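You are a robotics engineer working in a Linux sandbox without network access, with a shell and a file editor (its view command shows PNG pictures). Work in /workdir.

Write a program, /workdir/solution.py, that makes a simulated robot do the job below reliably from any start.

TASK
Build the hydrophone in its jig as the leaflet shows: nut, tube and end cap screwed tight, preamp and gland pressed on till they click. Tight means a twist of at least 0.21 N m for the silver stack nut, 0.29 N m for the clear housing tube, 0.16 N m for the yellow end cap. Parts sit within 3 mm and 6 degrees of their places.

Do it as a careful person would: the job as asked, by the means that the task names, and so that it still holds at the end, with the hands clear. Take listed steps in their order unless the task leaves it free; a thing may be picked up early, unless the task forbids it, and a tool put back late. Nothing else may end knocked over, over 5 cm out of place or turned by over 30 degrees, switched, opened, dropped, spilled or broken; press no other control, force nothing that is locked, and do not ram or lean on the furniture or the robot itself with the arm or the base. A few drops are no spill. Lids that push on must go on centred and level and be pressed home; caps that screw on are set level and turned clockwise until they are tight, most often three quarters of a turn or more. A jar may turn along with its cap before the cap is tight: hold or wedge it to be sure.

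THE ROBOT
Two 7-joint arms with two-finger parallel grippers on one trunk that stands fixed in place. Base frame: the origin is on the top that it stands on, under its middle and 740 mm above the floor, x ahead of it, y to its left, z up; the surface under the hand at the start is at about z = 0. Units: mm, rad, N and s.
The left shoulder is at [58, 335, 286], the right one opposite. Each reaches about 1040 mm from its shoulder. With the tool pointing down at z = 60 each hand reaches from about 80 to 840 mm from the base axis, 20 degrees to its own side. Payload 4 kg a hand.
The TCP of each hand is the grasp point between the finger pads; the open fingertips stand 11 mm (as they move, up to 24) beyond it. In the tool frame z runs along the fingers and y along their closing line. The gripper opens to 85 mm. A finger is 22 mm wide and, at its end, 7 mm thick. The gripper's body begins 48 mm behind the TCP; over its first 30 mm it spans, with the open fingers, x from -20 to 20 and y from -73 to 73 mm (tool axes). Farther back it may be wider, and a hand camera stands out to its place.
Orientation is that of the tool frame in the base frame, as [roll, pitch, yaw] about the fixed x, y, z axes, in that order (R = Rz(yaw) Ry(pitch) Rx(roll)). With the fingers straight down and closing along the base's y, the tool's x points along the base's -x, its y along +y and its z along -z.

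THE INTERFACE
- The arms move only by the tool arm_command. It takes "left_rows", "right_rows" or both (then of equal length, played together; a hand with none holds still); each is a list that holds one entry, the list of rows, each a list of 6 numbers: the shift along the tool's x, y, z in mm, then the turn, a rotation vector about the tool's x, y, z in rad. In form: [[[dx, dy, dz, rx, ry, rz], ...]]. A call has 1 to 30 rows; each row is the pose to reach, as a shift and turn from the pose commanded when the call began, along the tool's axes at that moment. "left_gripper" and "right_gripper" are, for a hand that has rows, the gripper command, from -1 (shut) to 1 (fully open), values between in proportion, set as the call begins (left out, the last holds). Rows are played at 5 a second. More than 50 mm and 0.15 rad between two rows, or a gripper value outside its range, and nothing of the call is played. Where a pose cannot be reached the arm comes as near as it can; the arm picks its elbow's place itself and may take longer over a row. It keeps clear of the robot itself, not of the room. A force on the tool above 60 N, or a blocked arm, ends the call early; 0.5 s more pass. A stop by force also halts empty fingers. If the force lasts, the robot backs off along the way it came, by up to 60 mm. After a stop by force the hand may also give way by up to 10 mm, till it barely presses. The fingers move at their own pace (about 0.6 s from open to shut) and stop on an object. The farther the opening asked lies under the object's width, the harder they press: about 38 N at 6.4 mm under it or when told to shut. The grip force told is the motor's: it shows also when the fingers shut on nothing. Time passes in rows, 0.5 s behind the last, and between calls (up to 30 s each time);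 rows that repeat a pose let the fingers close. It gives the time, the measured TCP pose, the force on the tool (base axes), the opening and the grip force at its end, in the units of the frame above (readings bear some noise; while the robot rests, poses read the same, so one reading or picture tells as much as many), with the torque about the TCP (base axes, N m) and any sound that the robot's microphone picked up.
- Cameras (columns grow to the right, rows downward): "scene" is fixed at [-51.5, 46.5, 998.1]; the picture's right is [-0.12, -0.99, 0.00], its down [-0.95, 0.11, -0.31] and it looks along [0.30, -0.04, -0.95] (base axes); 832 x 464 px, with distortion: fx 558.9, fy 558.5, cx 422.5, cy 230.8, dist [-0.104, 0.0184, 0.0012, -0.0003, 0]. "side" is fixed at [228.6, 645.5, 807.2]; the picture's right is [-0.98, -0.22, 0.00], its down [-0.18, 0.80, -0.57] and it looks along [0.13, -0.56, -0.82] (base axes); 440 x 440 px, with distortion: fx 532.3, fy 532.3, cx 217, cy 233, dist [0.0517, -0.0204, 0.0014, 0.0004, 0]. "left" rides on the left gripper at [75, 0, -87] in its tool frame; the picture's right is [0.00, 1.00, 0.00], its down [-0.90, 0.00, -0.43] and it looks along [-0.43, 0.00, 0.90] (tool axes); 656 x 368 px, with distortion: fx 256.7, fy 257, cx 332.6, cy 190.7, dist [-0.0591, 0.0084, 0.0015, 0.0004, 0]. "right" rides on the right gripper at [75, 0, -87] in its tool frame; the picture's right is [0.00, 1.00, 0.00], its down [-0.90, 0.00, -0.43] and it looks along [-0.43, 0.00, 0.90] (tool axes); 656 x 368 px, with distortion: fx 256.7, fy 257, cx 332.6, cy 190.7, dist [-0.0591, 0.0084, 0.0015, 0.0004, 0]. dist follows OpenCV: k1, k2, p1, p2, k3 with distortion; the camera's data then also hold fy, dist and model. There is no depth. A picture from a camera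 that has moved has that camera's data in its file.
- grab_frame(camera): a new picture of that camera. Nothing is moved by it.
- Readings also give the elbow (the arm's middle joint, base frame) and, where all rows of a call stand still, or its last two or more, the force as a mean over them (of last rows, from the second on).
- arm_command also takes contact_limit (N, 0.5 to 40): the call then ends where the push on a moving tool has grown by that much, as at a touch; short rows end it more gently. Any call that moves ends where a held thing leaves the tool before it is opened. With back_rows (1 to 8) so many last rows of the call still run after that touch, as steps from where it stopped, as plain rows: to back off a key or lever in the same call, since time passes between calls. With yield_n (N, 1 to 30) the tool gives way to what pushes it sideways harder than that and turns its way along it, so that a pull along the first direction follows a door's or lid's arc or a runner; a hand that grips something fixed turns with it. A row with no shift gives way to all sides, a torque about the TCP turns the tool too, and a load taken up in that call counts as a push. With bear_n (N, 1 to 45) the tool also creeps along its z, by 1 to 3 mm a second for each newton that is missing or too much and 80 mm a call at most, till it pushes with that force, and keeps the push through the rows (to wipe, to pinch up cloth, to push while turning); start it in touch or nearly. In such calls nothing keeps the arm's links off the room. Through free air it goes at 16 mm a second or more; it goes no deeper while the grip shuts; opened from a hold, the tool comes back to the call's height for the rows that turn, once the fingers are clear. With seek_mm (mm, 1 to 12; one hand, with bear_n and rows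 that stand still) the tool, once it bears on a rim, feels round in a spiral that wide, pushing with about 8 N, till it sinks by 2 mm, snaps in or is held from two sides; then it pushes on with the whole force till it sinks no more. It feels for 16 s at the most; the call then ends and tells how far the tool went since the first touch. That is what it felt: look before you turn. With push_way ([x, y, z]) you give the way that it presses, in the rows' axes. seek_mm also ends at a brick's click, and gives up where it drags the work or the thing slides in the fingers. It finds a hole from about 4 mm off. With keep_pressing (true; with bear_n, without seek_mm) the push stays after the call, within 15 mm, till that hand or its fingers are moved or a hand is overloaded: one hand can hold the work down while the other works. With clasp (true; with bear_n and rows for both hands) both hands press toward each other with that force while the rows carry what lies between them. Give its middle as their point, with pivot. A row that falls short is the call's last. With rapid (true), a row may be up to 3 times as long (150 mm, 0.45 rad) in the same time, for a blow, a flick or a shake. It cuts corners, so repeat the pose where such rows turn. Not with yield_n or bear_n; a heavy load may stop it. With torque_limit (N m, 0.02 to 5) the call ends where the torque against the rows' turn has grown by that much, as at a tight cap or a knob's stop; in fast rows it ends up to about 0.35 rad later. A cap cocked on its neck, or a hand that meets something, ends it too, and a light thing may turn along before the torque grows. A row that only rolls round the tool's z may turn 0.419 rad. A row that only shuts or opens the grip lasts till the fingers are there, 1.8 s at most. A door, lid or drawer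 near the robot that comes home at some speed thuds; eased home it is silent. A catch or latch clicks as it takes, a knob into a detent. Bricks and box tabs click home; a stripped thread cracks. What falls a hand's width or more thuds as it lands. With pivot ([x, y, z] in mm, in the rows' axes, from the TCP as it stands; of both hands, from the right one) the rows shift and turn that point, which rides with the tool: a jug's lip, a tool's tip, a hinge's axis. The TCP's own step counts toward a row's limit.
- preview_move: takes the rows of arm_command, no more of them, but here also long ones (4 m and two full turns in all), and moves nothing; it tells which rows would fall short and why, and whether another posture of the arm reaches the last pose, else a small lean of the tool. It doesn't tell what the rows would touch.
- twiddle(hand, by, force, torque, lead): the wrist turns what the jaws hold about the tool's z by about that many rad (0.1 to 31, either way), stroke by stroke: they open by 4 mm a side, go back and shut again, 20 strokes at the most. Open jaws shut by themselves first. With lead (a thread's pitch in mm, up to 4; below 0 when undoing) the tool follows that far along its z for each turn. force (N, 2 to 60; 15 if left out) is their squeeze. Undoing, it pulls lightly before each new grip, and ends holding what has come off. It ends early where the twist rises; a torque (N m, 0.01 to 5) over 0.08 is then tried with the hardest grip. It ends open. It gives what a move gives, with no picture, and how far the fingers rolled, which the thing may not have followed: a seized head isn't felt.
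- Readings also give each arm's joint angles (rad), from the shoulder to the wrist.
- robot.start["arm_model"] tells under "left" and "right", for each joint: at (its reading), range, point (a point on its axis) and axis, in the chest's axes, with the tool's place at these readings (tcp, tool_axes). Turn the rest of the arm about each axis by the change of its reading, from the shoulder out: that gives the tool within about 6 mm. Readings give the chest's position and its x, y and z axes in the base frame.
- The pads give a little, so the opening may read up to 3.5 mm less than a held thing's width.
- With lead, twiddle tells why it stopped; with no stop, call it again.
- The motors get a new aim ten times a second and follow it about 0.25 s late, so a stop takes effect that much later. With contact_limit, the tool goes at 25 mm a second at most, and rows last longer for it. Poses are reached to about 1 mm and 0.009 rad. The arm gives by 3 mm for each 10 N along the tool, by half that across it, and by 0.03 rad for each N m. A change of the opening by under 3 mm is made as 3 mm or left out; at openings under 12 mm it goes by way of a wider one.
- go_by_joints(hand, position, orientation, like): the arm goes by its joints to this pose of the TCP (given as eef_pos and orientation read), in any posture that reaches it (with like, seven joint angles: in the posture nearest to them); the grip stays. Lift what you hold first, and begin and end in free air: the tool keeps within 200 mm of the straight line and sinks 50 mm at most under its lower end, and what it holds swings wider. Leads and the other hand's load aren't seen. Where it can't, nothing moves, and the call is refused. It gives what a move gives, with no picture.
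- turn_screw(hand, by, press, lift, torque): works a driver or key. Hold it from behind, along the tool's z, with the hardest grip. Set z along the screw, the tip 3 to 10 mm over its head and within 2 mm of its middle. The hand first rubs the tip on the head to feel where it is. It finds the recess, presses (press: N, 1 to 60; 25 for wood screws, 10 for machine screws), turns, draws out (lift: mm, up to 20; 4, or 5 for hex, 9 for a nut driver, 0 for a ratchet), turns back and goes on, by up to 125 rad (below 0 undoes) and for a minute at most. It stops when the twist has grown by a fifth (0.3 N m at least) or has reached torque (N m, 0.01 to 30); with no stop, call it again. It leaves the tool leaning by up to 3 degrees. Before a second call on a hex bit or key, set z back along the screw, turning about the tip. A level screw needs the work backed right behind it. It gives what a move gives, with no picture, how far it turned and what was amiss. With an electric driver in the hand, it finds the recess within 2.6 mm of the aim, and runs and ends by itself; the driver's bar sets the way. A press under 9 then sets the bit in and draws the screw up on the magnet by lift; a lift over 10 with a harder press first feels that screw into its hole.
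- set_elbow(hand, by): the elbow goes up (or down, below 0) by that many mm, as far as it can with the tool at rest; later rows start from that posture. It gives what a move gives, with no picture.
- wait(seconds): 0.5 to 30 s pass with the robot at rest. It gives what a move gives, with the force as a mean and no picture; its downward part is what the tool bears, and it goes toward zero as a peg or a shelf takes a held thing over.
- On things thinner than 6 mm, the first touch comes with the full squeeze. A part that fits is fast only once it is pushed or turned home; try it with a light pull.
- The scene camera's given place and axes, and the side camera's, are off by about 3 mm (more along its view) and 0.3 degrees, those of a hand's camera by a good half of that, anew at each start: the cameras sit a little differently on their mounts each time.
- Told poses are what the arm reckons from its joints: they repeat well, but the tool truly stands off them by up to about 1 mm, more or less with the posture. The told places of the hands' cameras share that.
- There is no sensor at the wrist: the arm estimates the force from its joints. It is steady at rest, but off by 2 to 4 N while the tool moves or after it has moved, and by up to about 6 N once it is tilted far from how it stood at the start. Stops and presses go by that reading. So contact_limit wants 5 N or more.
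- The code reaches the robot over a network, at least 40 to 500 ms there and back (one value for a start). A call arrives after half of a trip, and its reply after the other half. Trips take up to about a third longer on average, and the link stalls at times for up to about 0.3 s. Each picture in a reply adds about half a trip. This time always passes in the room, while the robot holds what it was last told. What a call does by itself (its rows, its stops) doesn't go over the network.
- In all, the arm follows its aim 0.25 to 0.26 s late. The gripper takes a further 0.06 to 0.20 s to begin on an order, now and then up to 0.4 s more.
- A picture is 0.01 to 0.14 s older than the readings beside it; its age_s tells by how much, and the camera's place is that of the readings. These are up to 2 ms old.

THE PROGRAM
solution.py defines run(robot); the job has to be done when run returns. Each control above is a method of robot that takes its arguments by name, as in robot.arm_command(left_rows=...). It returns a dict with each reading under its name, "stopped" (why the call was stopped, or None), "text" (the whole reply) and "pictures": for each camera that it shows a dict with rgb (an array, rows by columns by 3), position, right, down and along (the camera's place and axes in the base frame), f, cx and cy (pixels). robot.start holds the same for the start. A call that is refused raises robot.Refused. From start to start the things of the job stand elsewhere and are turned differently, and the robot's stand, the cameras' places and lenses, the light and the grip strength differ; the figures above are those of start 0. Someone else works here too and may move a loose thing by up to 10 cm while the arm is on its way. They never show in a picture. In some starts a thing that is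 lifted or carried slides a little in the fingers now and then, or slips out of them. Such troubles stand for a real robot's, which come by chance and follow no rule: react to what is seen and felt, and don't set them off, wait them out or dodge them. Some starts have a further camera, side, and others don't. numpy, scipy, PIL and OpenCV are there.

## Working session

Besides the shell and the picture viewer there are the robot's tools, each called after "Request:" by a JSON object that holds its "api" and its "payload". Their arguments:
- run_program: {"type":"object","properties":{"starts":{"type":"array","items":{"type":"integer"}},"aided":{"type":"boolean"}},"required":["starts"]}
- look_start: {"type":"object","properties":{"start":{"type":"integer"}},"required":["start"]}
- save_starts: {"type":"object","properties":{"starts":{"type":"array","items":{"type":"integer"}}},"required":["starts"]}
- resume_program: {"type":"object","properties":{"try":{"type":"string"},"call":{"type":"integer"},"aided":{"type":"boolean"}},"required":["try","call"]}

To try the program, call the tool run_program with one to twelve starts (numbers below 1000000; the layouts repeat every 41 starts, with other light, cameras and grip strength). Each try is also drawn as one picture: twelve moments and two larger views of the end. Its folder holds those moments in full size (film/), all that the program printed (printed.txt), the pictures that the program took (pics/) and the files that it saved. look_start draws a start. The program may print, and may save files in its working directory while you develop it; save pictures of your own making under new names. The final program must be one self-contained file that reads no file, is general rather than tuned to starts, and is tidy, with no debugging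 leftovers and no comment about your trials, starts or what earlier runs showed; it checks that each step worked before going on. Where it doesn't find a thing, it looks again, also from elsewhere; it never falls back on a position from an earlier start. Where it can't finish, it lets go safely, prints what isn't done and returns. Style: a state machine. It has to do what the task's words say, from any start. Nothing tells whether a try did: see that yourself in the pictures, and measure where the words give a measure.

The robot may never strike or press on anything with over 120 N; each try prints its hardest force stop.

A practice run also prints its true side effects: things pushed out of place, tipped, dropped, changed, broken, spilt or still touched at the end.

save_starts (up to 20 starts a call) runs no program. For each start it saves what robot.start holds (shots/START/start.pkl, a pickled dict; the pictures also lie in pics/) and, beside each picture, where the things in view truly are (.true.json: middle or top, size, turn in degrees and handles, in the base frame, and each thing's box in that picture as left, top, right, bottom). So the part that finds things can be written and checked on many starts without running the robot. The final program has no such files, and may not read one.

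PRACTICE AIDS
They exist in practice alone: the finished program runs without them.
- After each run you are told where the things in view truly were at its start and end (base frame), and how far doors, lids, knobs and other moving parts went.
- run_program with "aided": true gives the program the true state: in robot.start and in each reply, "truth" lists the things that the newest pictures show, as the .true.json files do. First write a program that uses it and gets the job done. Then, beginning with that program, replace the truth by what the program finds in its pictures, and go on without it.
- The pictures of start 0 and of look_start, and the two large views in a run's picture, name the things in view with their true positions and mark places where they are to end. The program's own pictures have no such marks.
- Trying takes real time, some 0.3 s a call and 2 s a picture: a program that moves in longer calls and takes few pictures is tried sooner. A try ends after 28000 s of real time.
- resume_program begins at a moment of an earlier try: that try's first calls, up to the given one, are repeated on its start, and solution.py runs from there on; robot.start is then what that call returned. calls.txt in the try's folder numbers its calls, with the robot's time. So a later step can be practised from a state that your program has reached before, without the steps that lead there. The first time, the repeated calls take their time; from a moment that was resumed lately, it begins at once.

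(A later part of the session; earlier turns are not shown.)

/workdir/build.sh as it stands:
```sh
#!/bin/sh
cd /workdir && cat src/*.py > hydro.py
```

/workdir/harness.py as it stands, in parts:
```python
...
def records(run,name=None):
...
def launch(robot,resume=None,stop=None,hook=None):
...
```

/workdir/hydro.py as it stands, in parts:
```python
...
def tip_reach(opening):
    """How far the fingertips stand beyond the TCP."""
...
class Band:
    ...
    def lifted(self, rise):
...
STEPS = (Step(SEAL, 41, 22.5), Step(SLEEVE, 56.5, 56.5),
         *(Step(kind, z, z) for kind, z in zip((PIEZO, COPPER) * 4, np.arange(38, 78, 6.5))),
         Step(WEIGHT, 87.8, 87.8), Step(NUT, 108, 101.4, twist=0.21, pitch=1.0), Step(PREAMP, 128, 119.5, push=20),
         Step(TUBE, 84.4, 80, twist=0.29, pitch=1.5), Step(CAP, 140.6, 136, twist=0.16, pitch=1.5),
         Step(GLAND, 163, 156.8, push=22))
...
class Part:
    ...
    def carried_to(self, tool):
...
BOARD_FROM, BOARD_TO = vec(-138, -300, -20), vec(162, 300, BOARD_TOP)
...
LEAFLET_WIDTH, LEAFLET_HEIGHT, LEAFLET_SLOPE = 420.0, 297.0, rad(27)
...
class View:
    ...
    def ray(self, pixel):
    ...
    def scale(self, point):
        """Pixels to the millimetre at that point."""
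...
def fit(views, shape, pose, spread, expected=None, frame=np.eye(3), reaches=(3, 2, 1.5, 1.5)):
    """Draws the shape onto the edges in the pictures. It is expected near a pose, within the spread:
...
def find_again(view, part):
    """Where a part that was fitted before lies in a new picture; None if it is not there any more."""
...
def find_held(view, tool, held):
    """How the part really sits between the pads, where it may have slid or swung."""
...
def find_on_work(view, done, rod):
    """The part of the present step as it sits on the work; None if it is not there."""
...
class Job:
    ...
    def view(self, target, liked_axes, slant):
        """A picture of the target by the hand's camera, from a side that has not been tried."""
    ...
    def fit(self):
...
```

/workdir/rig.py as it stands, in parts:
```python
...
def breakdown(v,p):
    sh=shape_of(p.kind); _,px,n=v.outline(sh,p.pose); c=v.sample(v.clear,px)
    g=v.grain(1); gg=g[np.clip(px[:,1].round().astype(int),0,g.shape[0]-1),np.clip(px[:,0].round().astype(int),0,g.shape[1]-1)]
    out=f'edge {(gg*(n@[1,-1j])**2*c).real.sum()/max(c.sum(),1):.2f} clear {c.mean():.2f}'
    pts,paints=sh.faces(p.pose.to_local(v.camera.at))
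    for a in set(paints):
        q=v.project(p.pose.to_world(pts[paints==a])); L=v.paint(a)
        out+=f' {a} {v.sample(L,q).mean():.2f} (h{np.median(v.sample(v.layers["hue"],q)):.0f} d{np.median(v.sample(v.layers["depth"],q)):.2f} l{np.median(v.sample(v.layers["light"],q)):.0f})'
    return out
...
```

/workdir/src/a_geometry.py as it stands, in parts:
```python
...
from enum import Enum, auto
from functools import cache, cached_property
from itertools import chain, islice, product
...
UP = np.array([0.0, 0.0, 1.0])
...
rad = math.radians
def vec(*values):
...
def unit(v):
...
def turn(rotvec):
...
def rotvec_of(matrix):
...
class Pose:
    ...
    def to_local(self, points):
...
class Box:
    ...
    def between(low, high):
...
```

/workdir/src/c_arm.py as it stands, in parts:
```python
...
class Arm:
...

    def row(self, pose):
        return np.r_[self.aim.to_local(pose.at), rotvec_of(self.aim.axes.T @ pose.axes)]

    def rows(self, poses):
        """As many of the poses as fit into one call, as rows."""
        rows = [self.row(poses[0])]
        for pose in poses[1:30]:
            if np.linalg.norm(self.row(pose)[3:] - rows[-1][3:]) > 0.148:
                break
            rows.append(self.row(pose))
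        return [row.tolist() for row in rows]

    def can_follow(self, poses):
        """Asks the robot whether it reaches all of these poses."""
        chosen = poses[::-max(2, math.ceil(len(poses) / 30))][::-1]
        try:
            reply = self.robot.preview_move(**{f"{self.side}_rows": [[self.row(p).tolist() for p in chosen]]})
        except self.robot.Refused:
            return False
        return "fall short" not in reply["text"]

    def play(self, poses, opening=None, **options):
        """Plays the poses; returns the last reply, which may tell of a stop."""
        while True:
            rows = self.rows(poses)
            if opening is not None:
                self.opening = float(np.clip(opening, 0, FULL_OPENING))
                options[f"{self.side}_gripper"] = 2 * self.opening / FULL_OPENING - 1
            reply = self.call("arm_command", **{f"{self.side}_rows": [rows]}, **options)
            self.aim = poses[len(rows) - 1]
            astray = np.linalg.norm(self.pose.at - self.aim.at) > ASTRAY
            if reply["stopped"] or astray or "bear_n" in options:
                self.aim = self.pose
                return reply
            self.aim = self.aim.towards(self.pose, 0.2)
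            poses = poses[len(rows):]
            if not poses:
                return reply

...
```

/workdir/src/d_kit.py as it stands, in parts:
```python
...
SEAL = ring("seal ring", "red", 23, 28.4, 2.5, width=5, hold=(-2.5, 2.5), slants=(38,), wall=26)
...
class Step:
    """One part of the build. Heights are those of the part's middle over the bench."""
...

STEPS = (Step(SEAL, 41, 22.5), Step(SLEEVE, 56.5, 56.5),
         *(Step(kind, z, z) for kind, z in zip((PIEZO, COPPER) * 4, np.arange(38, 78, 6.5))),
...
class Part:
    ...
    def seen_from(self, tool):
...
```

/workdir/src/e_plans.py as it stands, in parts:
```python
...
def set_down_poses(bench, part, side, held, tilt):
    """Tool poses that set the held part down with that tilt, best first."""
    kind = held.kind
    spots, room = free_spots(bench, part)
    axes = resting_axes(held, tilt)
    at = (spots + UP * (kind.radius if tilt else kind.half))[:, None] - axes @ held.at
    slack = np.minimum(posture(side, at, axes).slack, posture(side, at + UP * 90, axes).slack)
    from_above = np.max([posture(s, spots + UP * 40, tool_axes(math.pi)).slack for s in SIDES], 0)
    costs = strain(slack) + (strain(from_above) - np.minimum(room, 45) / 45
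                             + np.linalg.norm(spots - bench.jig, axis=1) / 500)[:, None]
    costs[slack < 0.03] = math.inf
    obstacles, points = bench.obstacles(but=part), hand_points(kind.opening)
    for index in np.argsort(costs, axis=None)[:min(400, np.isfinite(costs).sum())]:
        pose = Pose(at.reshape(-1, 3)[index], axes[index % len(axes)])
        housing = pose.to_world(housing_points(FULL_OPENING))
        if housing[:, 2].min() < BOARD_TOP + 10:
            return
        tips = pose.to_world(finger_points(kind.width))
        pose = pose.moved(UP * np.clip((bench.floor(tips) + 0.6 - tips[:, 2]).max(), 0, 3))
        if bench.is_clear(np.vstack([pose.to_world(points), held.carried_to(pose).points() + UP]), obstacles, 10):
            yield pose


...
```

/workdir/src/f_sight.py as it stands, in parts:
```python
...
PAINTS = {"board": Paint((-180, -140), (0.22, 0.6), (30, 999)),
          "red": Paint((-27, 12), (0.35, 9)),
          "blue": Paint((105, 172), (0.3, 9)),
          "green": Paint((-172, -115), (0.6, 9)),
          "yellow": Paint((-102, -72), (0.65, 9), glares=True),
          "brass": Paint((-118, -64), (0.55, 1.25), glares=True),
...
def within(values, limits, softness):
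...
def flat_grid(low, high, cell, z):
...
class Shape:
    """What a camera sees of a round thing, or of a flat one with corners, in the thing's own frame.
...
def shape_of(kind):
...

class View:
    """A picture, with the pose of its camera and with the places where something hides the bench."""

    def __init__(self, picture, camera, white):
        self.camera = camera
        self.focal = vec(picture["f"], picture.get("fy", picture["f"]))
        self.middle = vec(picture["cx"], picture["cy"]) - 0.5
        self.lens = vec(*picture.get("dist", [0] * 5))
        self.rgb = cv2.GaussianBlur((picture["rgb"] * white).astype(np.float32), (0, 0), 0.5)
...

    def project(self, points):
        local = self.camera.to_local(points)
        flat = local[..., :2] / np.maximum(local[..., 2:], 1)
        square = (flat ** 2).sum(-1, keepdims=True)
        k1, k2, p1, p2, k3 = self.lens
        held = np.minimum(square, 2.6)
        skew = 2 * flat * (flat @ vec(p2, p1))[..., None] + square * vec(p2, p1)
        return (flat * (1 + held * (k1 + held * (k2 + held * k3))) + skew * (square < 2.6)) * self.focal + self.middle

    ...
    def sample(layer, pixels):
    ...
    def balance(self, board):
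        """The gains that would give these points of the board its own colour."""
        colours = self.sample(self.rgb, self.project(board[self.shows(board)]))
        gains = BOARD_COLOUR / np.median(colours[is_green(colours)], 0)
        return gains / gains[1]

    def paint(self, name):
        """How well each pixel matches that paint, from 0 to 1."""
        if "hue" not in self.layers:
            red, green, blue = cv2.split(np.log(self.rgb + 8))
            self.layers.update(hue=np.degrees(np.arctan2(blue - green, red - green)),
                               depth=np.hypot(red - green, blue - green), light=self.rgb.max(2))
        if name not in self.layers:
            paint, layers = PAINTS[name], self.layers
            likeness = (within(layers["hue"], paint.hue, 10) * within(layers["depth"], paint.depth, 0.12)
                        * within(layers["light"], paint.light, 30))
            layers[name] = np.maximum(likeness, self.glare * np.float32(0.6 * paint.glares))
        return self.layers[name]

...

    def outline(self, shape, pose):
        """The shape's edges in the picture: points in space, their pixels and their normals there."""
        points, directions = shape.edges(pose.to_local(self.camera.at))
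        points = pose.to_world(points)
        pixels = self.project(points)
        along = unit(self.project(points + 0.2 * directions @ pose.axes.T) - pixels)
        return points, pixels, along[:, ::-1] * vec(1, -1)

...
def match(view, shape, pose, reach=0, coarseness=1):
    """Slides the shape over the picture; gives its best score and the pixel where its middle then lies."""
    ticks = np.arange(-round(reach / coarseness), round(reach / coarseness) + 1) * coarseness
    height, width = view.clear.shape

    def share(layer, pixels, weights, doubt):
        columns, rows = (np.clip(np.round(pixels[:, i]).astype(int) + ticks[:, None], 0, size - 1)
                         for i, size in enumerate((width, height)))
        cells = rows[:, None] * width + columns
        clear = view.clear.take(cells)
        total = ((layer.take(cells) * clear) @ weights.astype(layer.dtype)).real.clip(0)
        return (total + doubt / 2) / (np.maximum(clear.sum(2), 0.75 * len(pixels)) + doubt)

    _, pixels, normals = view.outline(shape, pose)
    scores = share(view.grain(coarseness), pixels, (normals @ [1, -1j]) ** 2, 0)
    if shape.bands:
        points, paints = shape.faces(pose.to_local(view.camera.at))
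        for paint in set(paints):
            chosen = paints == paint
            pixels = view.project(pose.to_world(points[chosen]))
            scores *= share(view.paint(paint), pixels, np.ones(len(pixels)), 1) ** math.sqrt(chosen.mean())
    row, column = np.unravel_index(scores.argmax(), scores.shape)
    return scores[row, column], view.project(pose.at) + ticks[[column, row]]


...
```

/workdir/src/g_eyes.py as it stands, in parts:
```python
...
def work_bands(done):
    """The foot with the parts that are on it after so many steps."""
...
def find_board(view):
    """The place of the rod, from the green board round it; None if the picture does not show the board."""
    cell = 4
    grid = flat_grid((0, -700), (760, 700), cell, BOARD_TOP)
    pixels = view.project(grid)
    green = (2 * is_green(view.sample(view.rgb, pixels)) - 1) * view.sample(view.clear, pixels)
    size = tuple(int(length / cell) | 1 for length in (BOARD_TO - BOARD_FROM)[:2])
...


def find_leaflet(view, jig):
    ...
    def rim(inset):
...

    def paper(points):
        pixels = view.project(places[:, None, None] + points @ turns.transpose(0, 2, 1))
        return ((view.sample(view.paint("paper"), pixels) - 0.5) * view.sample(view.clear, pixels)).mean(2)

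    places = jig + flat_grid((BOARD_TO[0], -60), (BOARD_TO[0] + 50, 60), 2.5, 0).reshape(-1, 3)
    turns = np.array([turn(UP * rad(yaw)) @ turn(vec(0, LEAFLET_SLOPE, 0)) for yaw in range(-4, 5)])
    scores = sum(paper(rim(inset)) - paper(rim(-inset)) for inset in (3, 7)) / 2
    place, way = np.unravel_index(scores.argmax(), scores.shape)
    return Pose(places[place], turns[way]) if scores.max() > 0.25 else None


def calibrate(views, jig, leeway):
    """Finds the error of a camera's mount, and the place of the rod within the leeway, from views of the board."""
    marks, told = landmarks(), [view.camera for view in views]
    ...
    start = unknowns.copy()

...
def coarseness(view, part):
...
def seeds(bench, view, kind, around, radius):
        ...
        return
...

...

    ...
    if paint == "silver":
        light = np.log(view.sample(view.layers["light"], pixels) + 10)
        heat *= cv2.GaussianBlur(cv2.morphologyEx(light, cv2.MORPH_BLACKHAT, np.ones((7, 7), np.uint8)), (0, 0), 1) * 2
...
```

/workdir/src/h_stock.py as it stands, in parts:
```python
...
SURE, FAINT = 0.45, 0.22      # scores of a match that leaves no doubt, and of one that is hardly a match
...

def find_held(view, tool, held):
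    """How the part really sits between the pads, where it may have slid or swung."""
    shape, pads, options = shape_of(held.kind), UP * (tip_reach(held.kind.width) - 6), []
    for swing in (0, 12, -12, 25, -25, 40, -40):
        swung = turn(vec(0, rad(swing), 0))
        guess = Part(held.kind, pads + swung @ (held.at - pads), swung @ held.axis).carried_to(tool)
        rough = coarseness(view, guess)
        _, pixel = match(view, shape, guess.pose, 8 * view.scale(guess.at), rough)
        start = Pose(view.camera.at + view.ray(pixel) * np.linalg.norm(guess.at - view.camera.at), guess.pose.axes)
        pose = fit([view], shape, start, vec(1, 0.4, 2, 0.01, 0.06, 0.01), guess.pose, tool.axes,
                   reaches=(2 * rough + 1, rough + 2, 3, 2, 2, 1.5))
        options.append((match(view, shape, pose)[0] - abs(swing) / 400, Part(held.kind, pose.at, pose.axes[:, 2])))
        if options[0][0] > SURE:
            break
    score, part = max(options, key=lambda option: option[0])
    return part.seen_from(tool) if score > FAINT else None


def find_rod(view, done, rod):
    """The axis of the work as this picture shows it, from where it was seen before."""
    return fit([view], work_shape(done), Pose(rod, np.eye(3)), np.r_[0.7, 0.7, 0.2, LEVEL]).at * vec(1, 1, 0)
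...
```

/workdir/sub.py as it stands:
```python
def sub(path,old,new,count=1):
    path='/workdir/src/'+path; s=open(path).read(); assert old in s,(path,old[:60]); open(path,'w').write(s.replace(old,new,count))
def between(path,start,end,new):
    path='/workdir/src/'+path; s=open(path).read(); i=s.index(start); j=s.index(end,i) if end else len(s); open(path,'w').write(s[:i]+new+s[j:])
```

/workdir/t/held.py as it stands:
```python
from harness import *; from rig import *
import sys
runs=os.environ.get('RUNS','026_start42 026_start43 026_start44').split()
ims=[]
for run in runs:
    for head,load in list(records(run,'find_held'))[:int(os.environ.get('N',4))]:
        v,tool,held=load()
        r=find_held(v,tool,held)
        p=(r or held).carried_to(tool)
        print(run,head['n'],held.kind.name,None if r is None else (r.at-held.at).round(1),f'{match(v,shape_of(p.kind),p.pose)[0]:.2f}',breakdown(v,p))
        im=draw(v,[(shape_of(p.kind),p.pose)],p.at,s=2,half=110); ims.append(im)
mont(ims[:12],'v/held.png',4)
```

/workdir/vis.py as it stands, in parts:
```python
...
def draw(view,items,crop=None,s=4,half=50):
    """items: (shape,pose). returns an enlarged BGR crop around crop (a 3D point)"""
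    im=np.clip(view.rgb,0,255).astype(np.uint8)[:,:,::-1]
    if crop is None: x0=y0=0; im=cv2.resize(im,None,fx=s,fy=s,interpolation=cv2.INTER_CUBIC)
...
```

```bash
cd /workdir && cat t/survey.py | head -40; head -c 1500 runs/026_start43/calls.txt; cat runs/026_start43/*.txt | grep -i "joints allow" | head -2
```

```text
from vis import *
import time,types
GT=pickle.load(open('/workdir/gt.pkl','rb'))
class FakeArm(Arm):
    def __init__(s,side,rd): s.side,s.readings=side,rd
for run in RUNS[int(os.environ.get('A',0))::int(os.environ.get('N',1))]:
    d=shots(run); S=d['shots']; rd={}; cur=[None]
    robot=types.SimpleNamespace(start={'pictures':{'scene':0}},grab_frame=lambda camera:{'pictures':{camera:cur[0]['pic']}})
    b=Bench(vec(0,0,900)); E=Eyes(robot,{s:FakeArm(s,rd) for s in SIDES},b)
    def grab(s): cur[0]=s; rd.update(s['rd']); return E.grab(s['cam'])
    t0=time.time(); grab(S[0]); E.find_bench(); ov=grab(S[0]); out=[]
    def report(tag,scores,S_):
        T={}
        for s in S_:
            for t in s['truth']:
                if kind_of(t): T[t['name'],tuple(np.round(vec(*t['centre'])/8))]=true_part(t,d['J'])
        bad=[]
        for p in b.loose:
            c=[q for q in T.values() if q.kind is p.kind]; q=min(c,key=lambda q:np.linalg.norm(q.at-p.at)) if c else None
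            e=np.linalg.norm(q.at-p.at) if q else 999; a=abs(math.degrees(p.tilt-q.tilt)) if q else 0
            if p.kind.either_way: a=min(a,abs(180-math.degrees(p.tilt+q.tilt))) if q else 0
            if e>6 or a>15: bad.append(f'{p.kind.name[:6]}({scores.get(p,0):.2f}) e{e:.0f} a{a:.0f}')
        miss=Counter(st.kind.name[:6] for st in STEPS)-Counter(p.kind.name[:6] for p in b.loose)
        out.append(f'{tag}[{time.time()-t0:.0f}s] '+' '.join(bad)+(' MISS '+','.join(miss.elements()) if miss else ''))
    for side in SIDES:
        C=[s for s in S if s['cam']==side and s['tag'].startswith('cal')]; V=[grab(s) for s in C]
        E.mounts[side],rod=calibrate(V,b.jig,20)
        if side=='left':
            b.jig=rod; E.mounts['scene'],_=calibrate([ov],rod,.3); b.leaflet=find_leaflet(ov,rod)
            b.loose=b.on_holders(); report('S',take_stock(b,[E.of_bench(ov)],rod,math.inf),S[:3])
        report(side[0].upper(),take_stock(b,[E.of_bench(v) for v in V[1:-1]],rod,math.inf),S[:3]+C)
    print(run[9:],' | '.join(out),flush=True)
1 12.0 s go_by_joints
2 23.4 s go_by_joints
3 23.5 s grab_frame
4 23.7 s grab_frame
5 24.4 s grab_frame
6 24.7 s preview_move
7 28.8 s arm_command
8 29.6 s arm_command
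9 29.7 s grab_frame
10 29.9 s preview_move
11 30.9 s arm_command
12 31.0 s grab_frame
13 31.3 s preview_move
14 34.7 s arm_command
15 36.8 s set_elbow
16 36.9 s grab_frame
17 37.1 s preview_move
18 40.5 s arm_command
19 40.6 s grab_frame
20 40.9 s preview_move
21 44.3 s arm_command
22 46.5 s set_elbow
23 46.6 s grab_frame
24 46.9 s preview_move
25 50.5 s arm_command
26 50.6 s grab_frame
27 66.0 s preview_move
28 66.2 s preview_move
29 66.3 s preview_move
30 67.9 s arm_command
31 75.0 s go_by_joints
32 75.2 s preview_move
33 79.4 s arm_command
34 79.5 s grab_frame
35 79.8 s preview_move
36 80.8 s arm_command
37 80.9 s grab_frame
38 81.1 s preview_move
39 84.5 s arm_command
40 84.6 s grab_frame
41 84.9 s preview_move
42 88.3 s arm_command
43 90.7 s set_elbow
44 90.8 s grab_frame
45 91.1 s preview_move
46 94.5 s arm_command
47 94.6 s grab_frame
48 94.8 s preview_move
49 98.5 s arm_command
50 98.6 s grab_frame
51 111.5 s preview_move
52 111.6 s preview_move
53 111.7 s preview_move
54 113.3 s arm_command
55 120.0 s go_by_joints
56 120.2 s preview_move
57 122.8 s arm_command
58 122.9 s grab_frame
59 123.2 s preview_move
60 124.9 s arm_command
61 125.0 s grab_frame
62 126.2 s preview_move
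63 128.2 s arm_command
64 128.3 s preview_move
65 128.4 s grab_frame
66 129.9 s arm_command
67 134.4 s arm_command
68 135.8 s arm_c[75 153]       arm_command {} p [340.4, 33.9, 59.6] F [-0.5, 2.2, 2.2] Mz 0.06 w 6.5 q7 -1.121 | left joints allow a turn about the tool's z of: [5.411, -2.618] stopped in row 22 (left hand): the force on the tool changed by as much as was asked; the commanded pose now lies on the row's line, as far along as the tool got
[104 199]       arm_command {} p [354.8, 10.2, 86.0] F [-0.4, 0.9, 0.9] Mz 0.04 w 11.9 q7 0.885 | left joints allow a turn about the tool's z of: [2.793, -5.411] stopped in row 24 (left hand): the force on the tool changed by as much as was asked; the commanded pose now lies on the row's line, as far along as the tool got
```

```bash
cd /workdir && export OMP_NUM_THREADS=1 && cat > t/e1.py <<'E'
from sub import *
between('f_sight.py','class View:','    def project(','''class Picture:
    """The colours and edges in a camera's picture."""

    def __init__(self, rgb, white):
        self.rgb = cv2.GaussianBlur((rgb * white).astype(np.float32), (0, 0), 0.5)
        self.glare = rgb[..., 1] > 225

    @lru_cache(maxsize=4)
    def colours(self):
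        """The hue, the depth and the lightness of each pixel."""
        red, green, blue = cv2.split(np.log(self.rgb + 8))
        return np.degrees(np.arctan2(blue - green, red - green)), np.hypot(red - green, blue - green), self.rgb.max(2)

    @lru_cache(maxsize=12)
    def paint(self, name):
        """How well each pixel matches that paint, from 0 to 1."""
        paint, (hue, depth, light) = PAINTS[name], self.colours()
        likeness = within(hue, paint.hue, 10) * within(depth, paint.depth, 0.12) * within(light, paint.light, 30)
        return np.maximum(likeness, self.glare * np.float32(0.6 * paint.glares))

    @lru_cache(maxsize=10)
    def grain(self, coarseness):
        """The edges at that coarseness, as complex numbers at twice the angle of their normals; 1 long if distinct."""
        soft = cv2.GaussianBlur(self.rgb, (0, 0), 0.6 * coarseness)
        gain = coarseness / 4 / (cv2.transform(soft, np.full((3, 3), 1 / 3)) + 30)
        gx, gy = (cv2.Sobel(soft, cv2.CV_32F, 1 - i, i) * gain for i in (0, 1))
        xx, yy, xy = (cv2.transform(a * b, np.ones((1, 3))) for a, b in ((gx, gx), (gy, gy), (gx, gy)))
        strength = cv2.dilate(xx + yy, np.ones((2 * coarseness + 1,) * 2, np.uint8))
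        return ((xx - yy + 2j * xy) / (strength + 0.008)).astype(np.complex64)


class View:
    """A picture, with the pose of its camera and with the places where something hides the bench."""

    def __init__(self, frame, camera, white):
        self.camera = camera
        self.focal = vec(frame["f"], frame.get("fy", frame["f"]))
        self.middle = vec(frame["cx"], frame["cy"]) - 0.5
        self.lens = vec(*frame.get("dist", [0] * 5))
        self.picture = Picture(frame["rgb"], white)
        self.clear = np.zeros(self.picture.glare.shape, np.float32)
        self.clear[3:-3, 3:-3] = 1

''')
between('f_sight.py','    def paint(self, name):\n        """How well each pixel matches that paint, from 0 to 1."""\n        if "hue"','    def outline(','')
sub('f_sight.py','self.sample(self.rgb,','self.sample(self.picture.rgb,',5)
sub('f_sight.py','view.grain(','view.picture.grain(')
sub('f_sight.py','view.paint(','view.picture.paint(')
sub('g_eyes.py','view.sample(view.rgb,','view.sample(view.picture.rgb,')
sub('g_eyes.py','view.paint(','view.picture.paint(',3)
sub('g_eyes.py','view.layers["light"]','view.picture.colours()[2]')
sub('a_geometry.py','import cache, cached_property','import cache, cached_property, lru_cache')
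between('g_eyes.py','    def paper(points):','def calibrate','''    def paper(points):
        pixels = view.project(places[:, None] + points)
        return ((view.sample(view.picture.paint("paper"), pixels) - 0.5) * view.sample(view.clear, pixels)).mean(1)

    places = jig + flat_grid((BOARD_TO[0], -60), (BOARD_TO[0] + 50, 60), 2.5, 0).reshape(-1, 3)
    turns = [turn(UP * rad(yaw)) @ turn(vec(0, LEAFLET_SLOPE, 0)) for yaw in range(-4, 5)]
    scores = np.array([sum(paper(rim(inset) @ axes.T) - paper(rim(-inset) @ axes.T) for inset in (3, 7)) / 2
                       for axes in turns])
    way, place = np.unravel_index(scores.argmax(), scores.shape)
    return Pose(places[place], turns[way]) if scores.max() > 0.25 else None


''')
between('c_arm.py','    def row(self, pose):','    def can_follow','''    def rows(self, poses):
        """The poses as shifts and turns from the present aim; the turns run on beyond half a turn."""
        rows = [np.zeros(6)]
        for pose in poses:
            swing = rotvec_of(self.aim.axes.T @ pose.axes)
            swing = min(swing, swing - 2 * math.pi * unit(swing), key=lambda s: np.linalg.norm(s - rows[-1][3:]))
            rows.append(np.r_[self.aim.to_local(pose.at), swing])
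        return np.array(rows[1:])

''')
sub('c_arm.py','''        chosen = poses[::-max(2, math.ceil(len(poses) / 30))][::-1]
''','''        rows = self.rows(poses)[::-max(2, math.ceil(len(poses) / 30))][::-1]
''')
sub('c_arm.py','[[self.row(p).tolist() for p in chosen]]','[rows.tolist()]')
sub('c_arm.py','''            rows = self.rows(poses)
            if opening''','''            rows = self.rows(poses[:30])
            leaps = np.linalg.norm(np.diff(rows[:, 3:], axis=0), axis=1) > 0.148
            rows = rows[:leaps.argmax() + 1] if leaps.any() else rows
            if opening''')
sub('c_arm.py','[rows]}, **options)','[rows.tolist()]}, **options)')
E
python - < t/e1.py && ./build.sh && sed -i 's/view\.rgb/view.picture.rgb/; s/v\.rgb/v.picture.rgb/g; s/v\.grain(/v.picture.grain(/; s/v\.paint(/v.picture.paint(/; s/v\.layers\["hue"\]/v.picture.colours()[0]/; s/v\.layers\["depth"\]/v.picture.colours()[1]/; s/v\.layers\["light"\]/v.picture.colours()[2]/' vis.py rig.py && sed -i '/layers/d' t/mem.py && python - < t/mem.py && cat > t/sc.py <<'E'
from harness import *; from rig import *
for run in '026_start42 026_start43 026_start44'.split():
    for head,load in records(run):
        if head['name']=='find_held':
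            v,tool,held=load(); r=find_held(v,tool,held); p=(r or held).carried_to(tool); sh=shape_of(p.kind)
        elif head['name']=='find_on_work':
            v,done,rod=load(); p=find_on_work(v,done,rod); st=STEPS[done]
            if p is None: print('none'); continue
            sh=Shape(st.kind.bands, screens=tuple(band.lifted(-st.home) for band in work_bands(done)))
        elif head['name']=='find_again':
            v,q=load(); p=find_again(v,q); sh=shape_of(q.kind)
        else: continue
        print(run[9:],head['name'],p.kind.name,coarseness(v,p),[round(float(match(v,sh,p.pose,0,c)[0]),2) for c in (1,2,3,4)])
E
python - < t/sc.py
```

```text
py 10 10 0.0
np 27 27 0.1
cv 43 43 0.2
rot 77 77 0.5
opt 89 89 0.5
hydro 100 100 0.6
shots 137 137 0.8
bench 166 167 1.2
grab 185 185 1.3
cal 242 242 3.2
leaf 256 256 3.8
ov 268 269 7.5
stock 270 270 15.4
grab 270 270 15.4
cal 270 270 17.3
stock 273 273 23.0
42 find_again seal ring 2 [0.58, 0.6, 0.55, 0.51]
42 find_held seal ring 4 [0.18, 0.2, 0.21, 0.21]
43 find_again seal ring 2 [0.57, 0.59, 0.55, 0.52]
43 find_held seal ring 4 [0.29, 0.3, 0.32, 0.34]
43 find_on_work seal ring 2 [0.51, 0.5, 0.48, 0.47]
43 find_on_work seal ring 2 [0.52, 0.5, 0.48, 0.43]
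43 find_again sleeve 2 [0.6, 0.55, 0.48, 0.48]
43 find_held sleeve 3 [0.28, 0.23, 0.19, 0.17]
43 find_on_work sleeve 2 [0.5, 0.48, 0.45, 0.43]
43 find_again piezo ring 2 [0.67, 0.67, 0.68, 0.7]
43 find_held piezo ring 2 [0.32, 0.3, 0.25, 0.22]
43 find_on_work piezo ring 1 [0.55, 0.53, 0.46, 0.39]
43 find_again contact ring 2 [0.69, 0.72, 0.73, 0.73]
43 find_held contact ring 2 [0.52, 0.55, 0.53, 0.51]
43 find_on_work contact ring 2 [0.36, 0.34, 0.31, 0.29]
44 find_again seal ring 2 [0.58, 0.59, 0.56, 0.53]
44 find_held seal ring 4 [0.12, 0.14, 0.15, 0.16]
```

```bash
cd /workdir && export OMP_NUM_THREADS=1 && cat > t/e2.py <<'E'
from sub import *
between('h_stock.py','def find_held','def find_rod','''def find_held(view, tool, held):
    """How the part really sits between the pads, where it may have slid or swung, or sag if it is soft."""
    shape, pads, options = shape_of(held.kind), UP * (tip_reach(held.kind.width) - 6), []
    sag = 0.1 if held.kind.wall else 0.01
    for swing in (0, 12, -12, 25, -25, 40, -40):
        swung = turn(vec(0, rad(swing), 0))
        guess = Part(held.kind, pads + swung @ (held.at - pads), swung @ held.axis).carried_to(tool)
        rough = coarseness(view, guess)
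        _, pixel = match(view, shape, guess.pose, 8 * view.scale(guess.at), rough)
        start = Pose(view.camera.at + view.ray(pixel) * np.linalg.norm(guess.at - view.camera.at), guess.pose.axes)
        pose = fit([view], shape, start, vec(1, 0.4, 2, sag, 0.06, sag), guess.pose, tool.axes,
                   reaches=(2 * rough + 1, 2 * rough + 1, rough + 2, 3, 2, 2, 1.5))
        options.append((match(view, shape, pose)[0] - abs(swing) / 400, Part(held.kind, pose.at, pose.axes[:, 2])))
        if options[0][0] > SURE:
            break
    score, part = max(options, key=lambda option: option[0])
    return part.seen_from(tool) if score > FAINT / 2 else None


''')
sub('e_plans.py','.max(), 0, 3))','.max(), 0, 5))')
sub('d_kit.py','Step(SEAL, 41, 22.5)','Step(SEAL, 41, 21.5)')
E
python - < t/e2.py && ./build.sh && sed -i 's/print(run,head/print([ (t["centre"],t["tilt"]) for t in head["truth"] if kind_of(t) is held.kind][:1],p.at.round(1),round(math.degrees(p.tilt),1),run,head/' t/held.py && python - < t/held.py
```

```text
[([306.0, -40.0, 138.0], 3)] [306.3 -41.  137.9] 2.0 026_start42 67 seal ring [-1.7  0.2  1.1] 0.31 edge 0.41 clear 0.64 red 0.89 (h-8 d1.09 l66)
[([353.0, 10.0, 139.0], 2)] [354.5  11.3 139. ] 2.4 026_start43 72 seal ring [-0.8 -0.1 -1.5] 0.36 edge 0.43 clear 0.65 red 0.99 (h-6 d1.18 l99)
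[([355.0, 11.0, 157.0], 0)] [355.4  11.1 157. ] 0.7 026_start43 101 sleeve [-0.3  0.  -0.2] 0.29 edge 0.37 clear 0.63 blue 0.91 (h129 d0.49 l39)
[([355.0, 10.0, 139.0], 1)] [355.6  10.5 138.5] 1.0 026_start43 126 piezo ring [-0.5  0.   0.4] 0.32 edge 0.33 clear 0.81 cream 0.96 (h-84 d0.13 l133)
[([285.0, -95.0, 20.0], 0)] [354.   11.7 137.4] 0.9 026_start43 156 contact ring [-0.6  0.3 -0.4] 0.52 edge 0.56 clear 0.78 copper 0.94 (h-41 d0.62 l149)
[([304.0, -41.0, 138.0], 3)] [304.2 -40.  138.8] 3.1 026_start44 68 seal ring [-1.  -0.2 -1.1] 0.22 edge 0.37 clear 0.65 red 0.70 (h-14 d1.17 l74)
```

View /workdir/v/held.png

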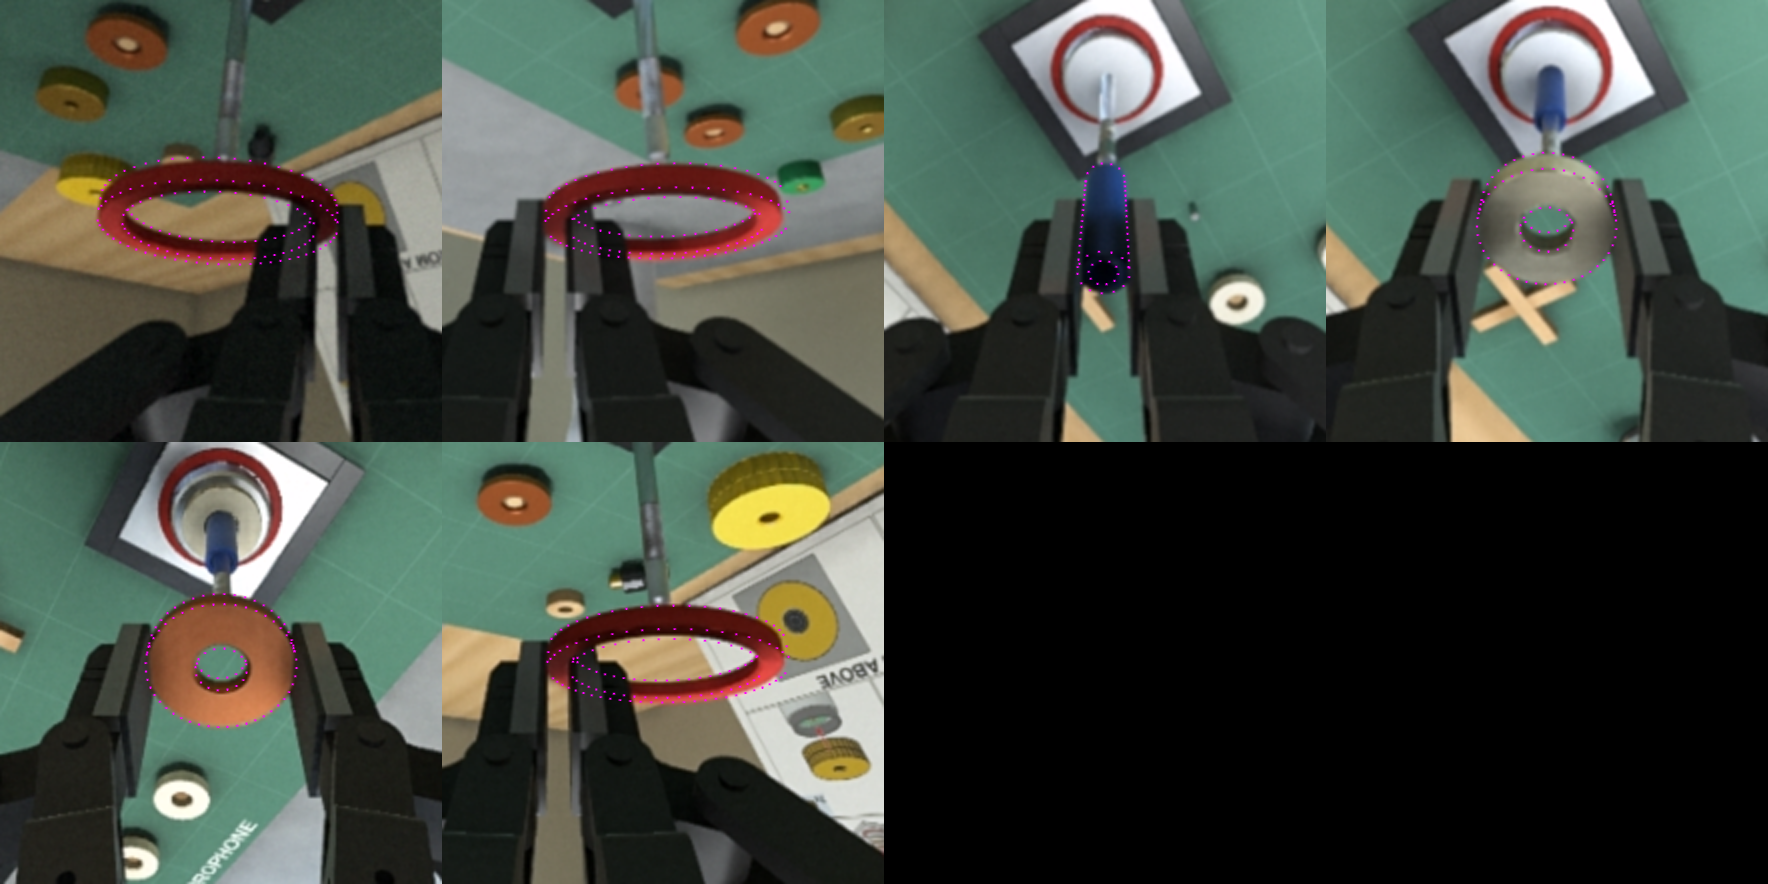

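```bash
cd /workdir && cat > solution.py <<'E'
import sys,time; sys.path.insert(0,'/workdir')
from harness import launch
T0=time.time()
def run(robot): launch(robot,stop=lambda job,name: job.troubles>=6 or time.time()-T0>3000)
E
```

```text
(no output)
```

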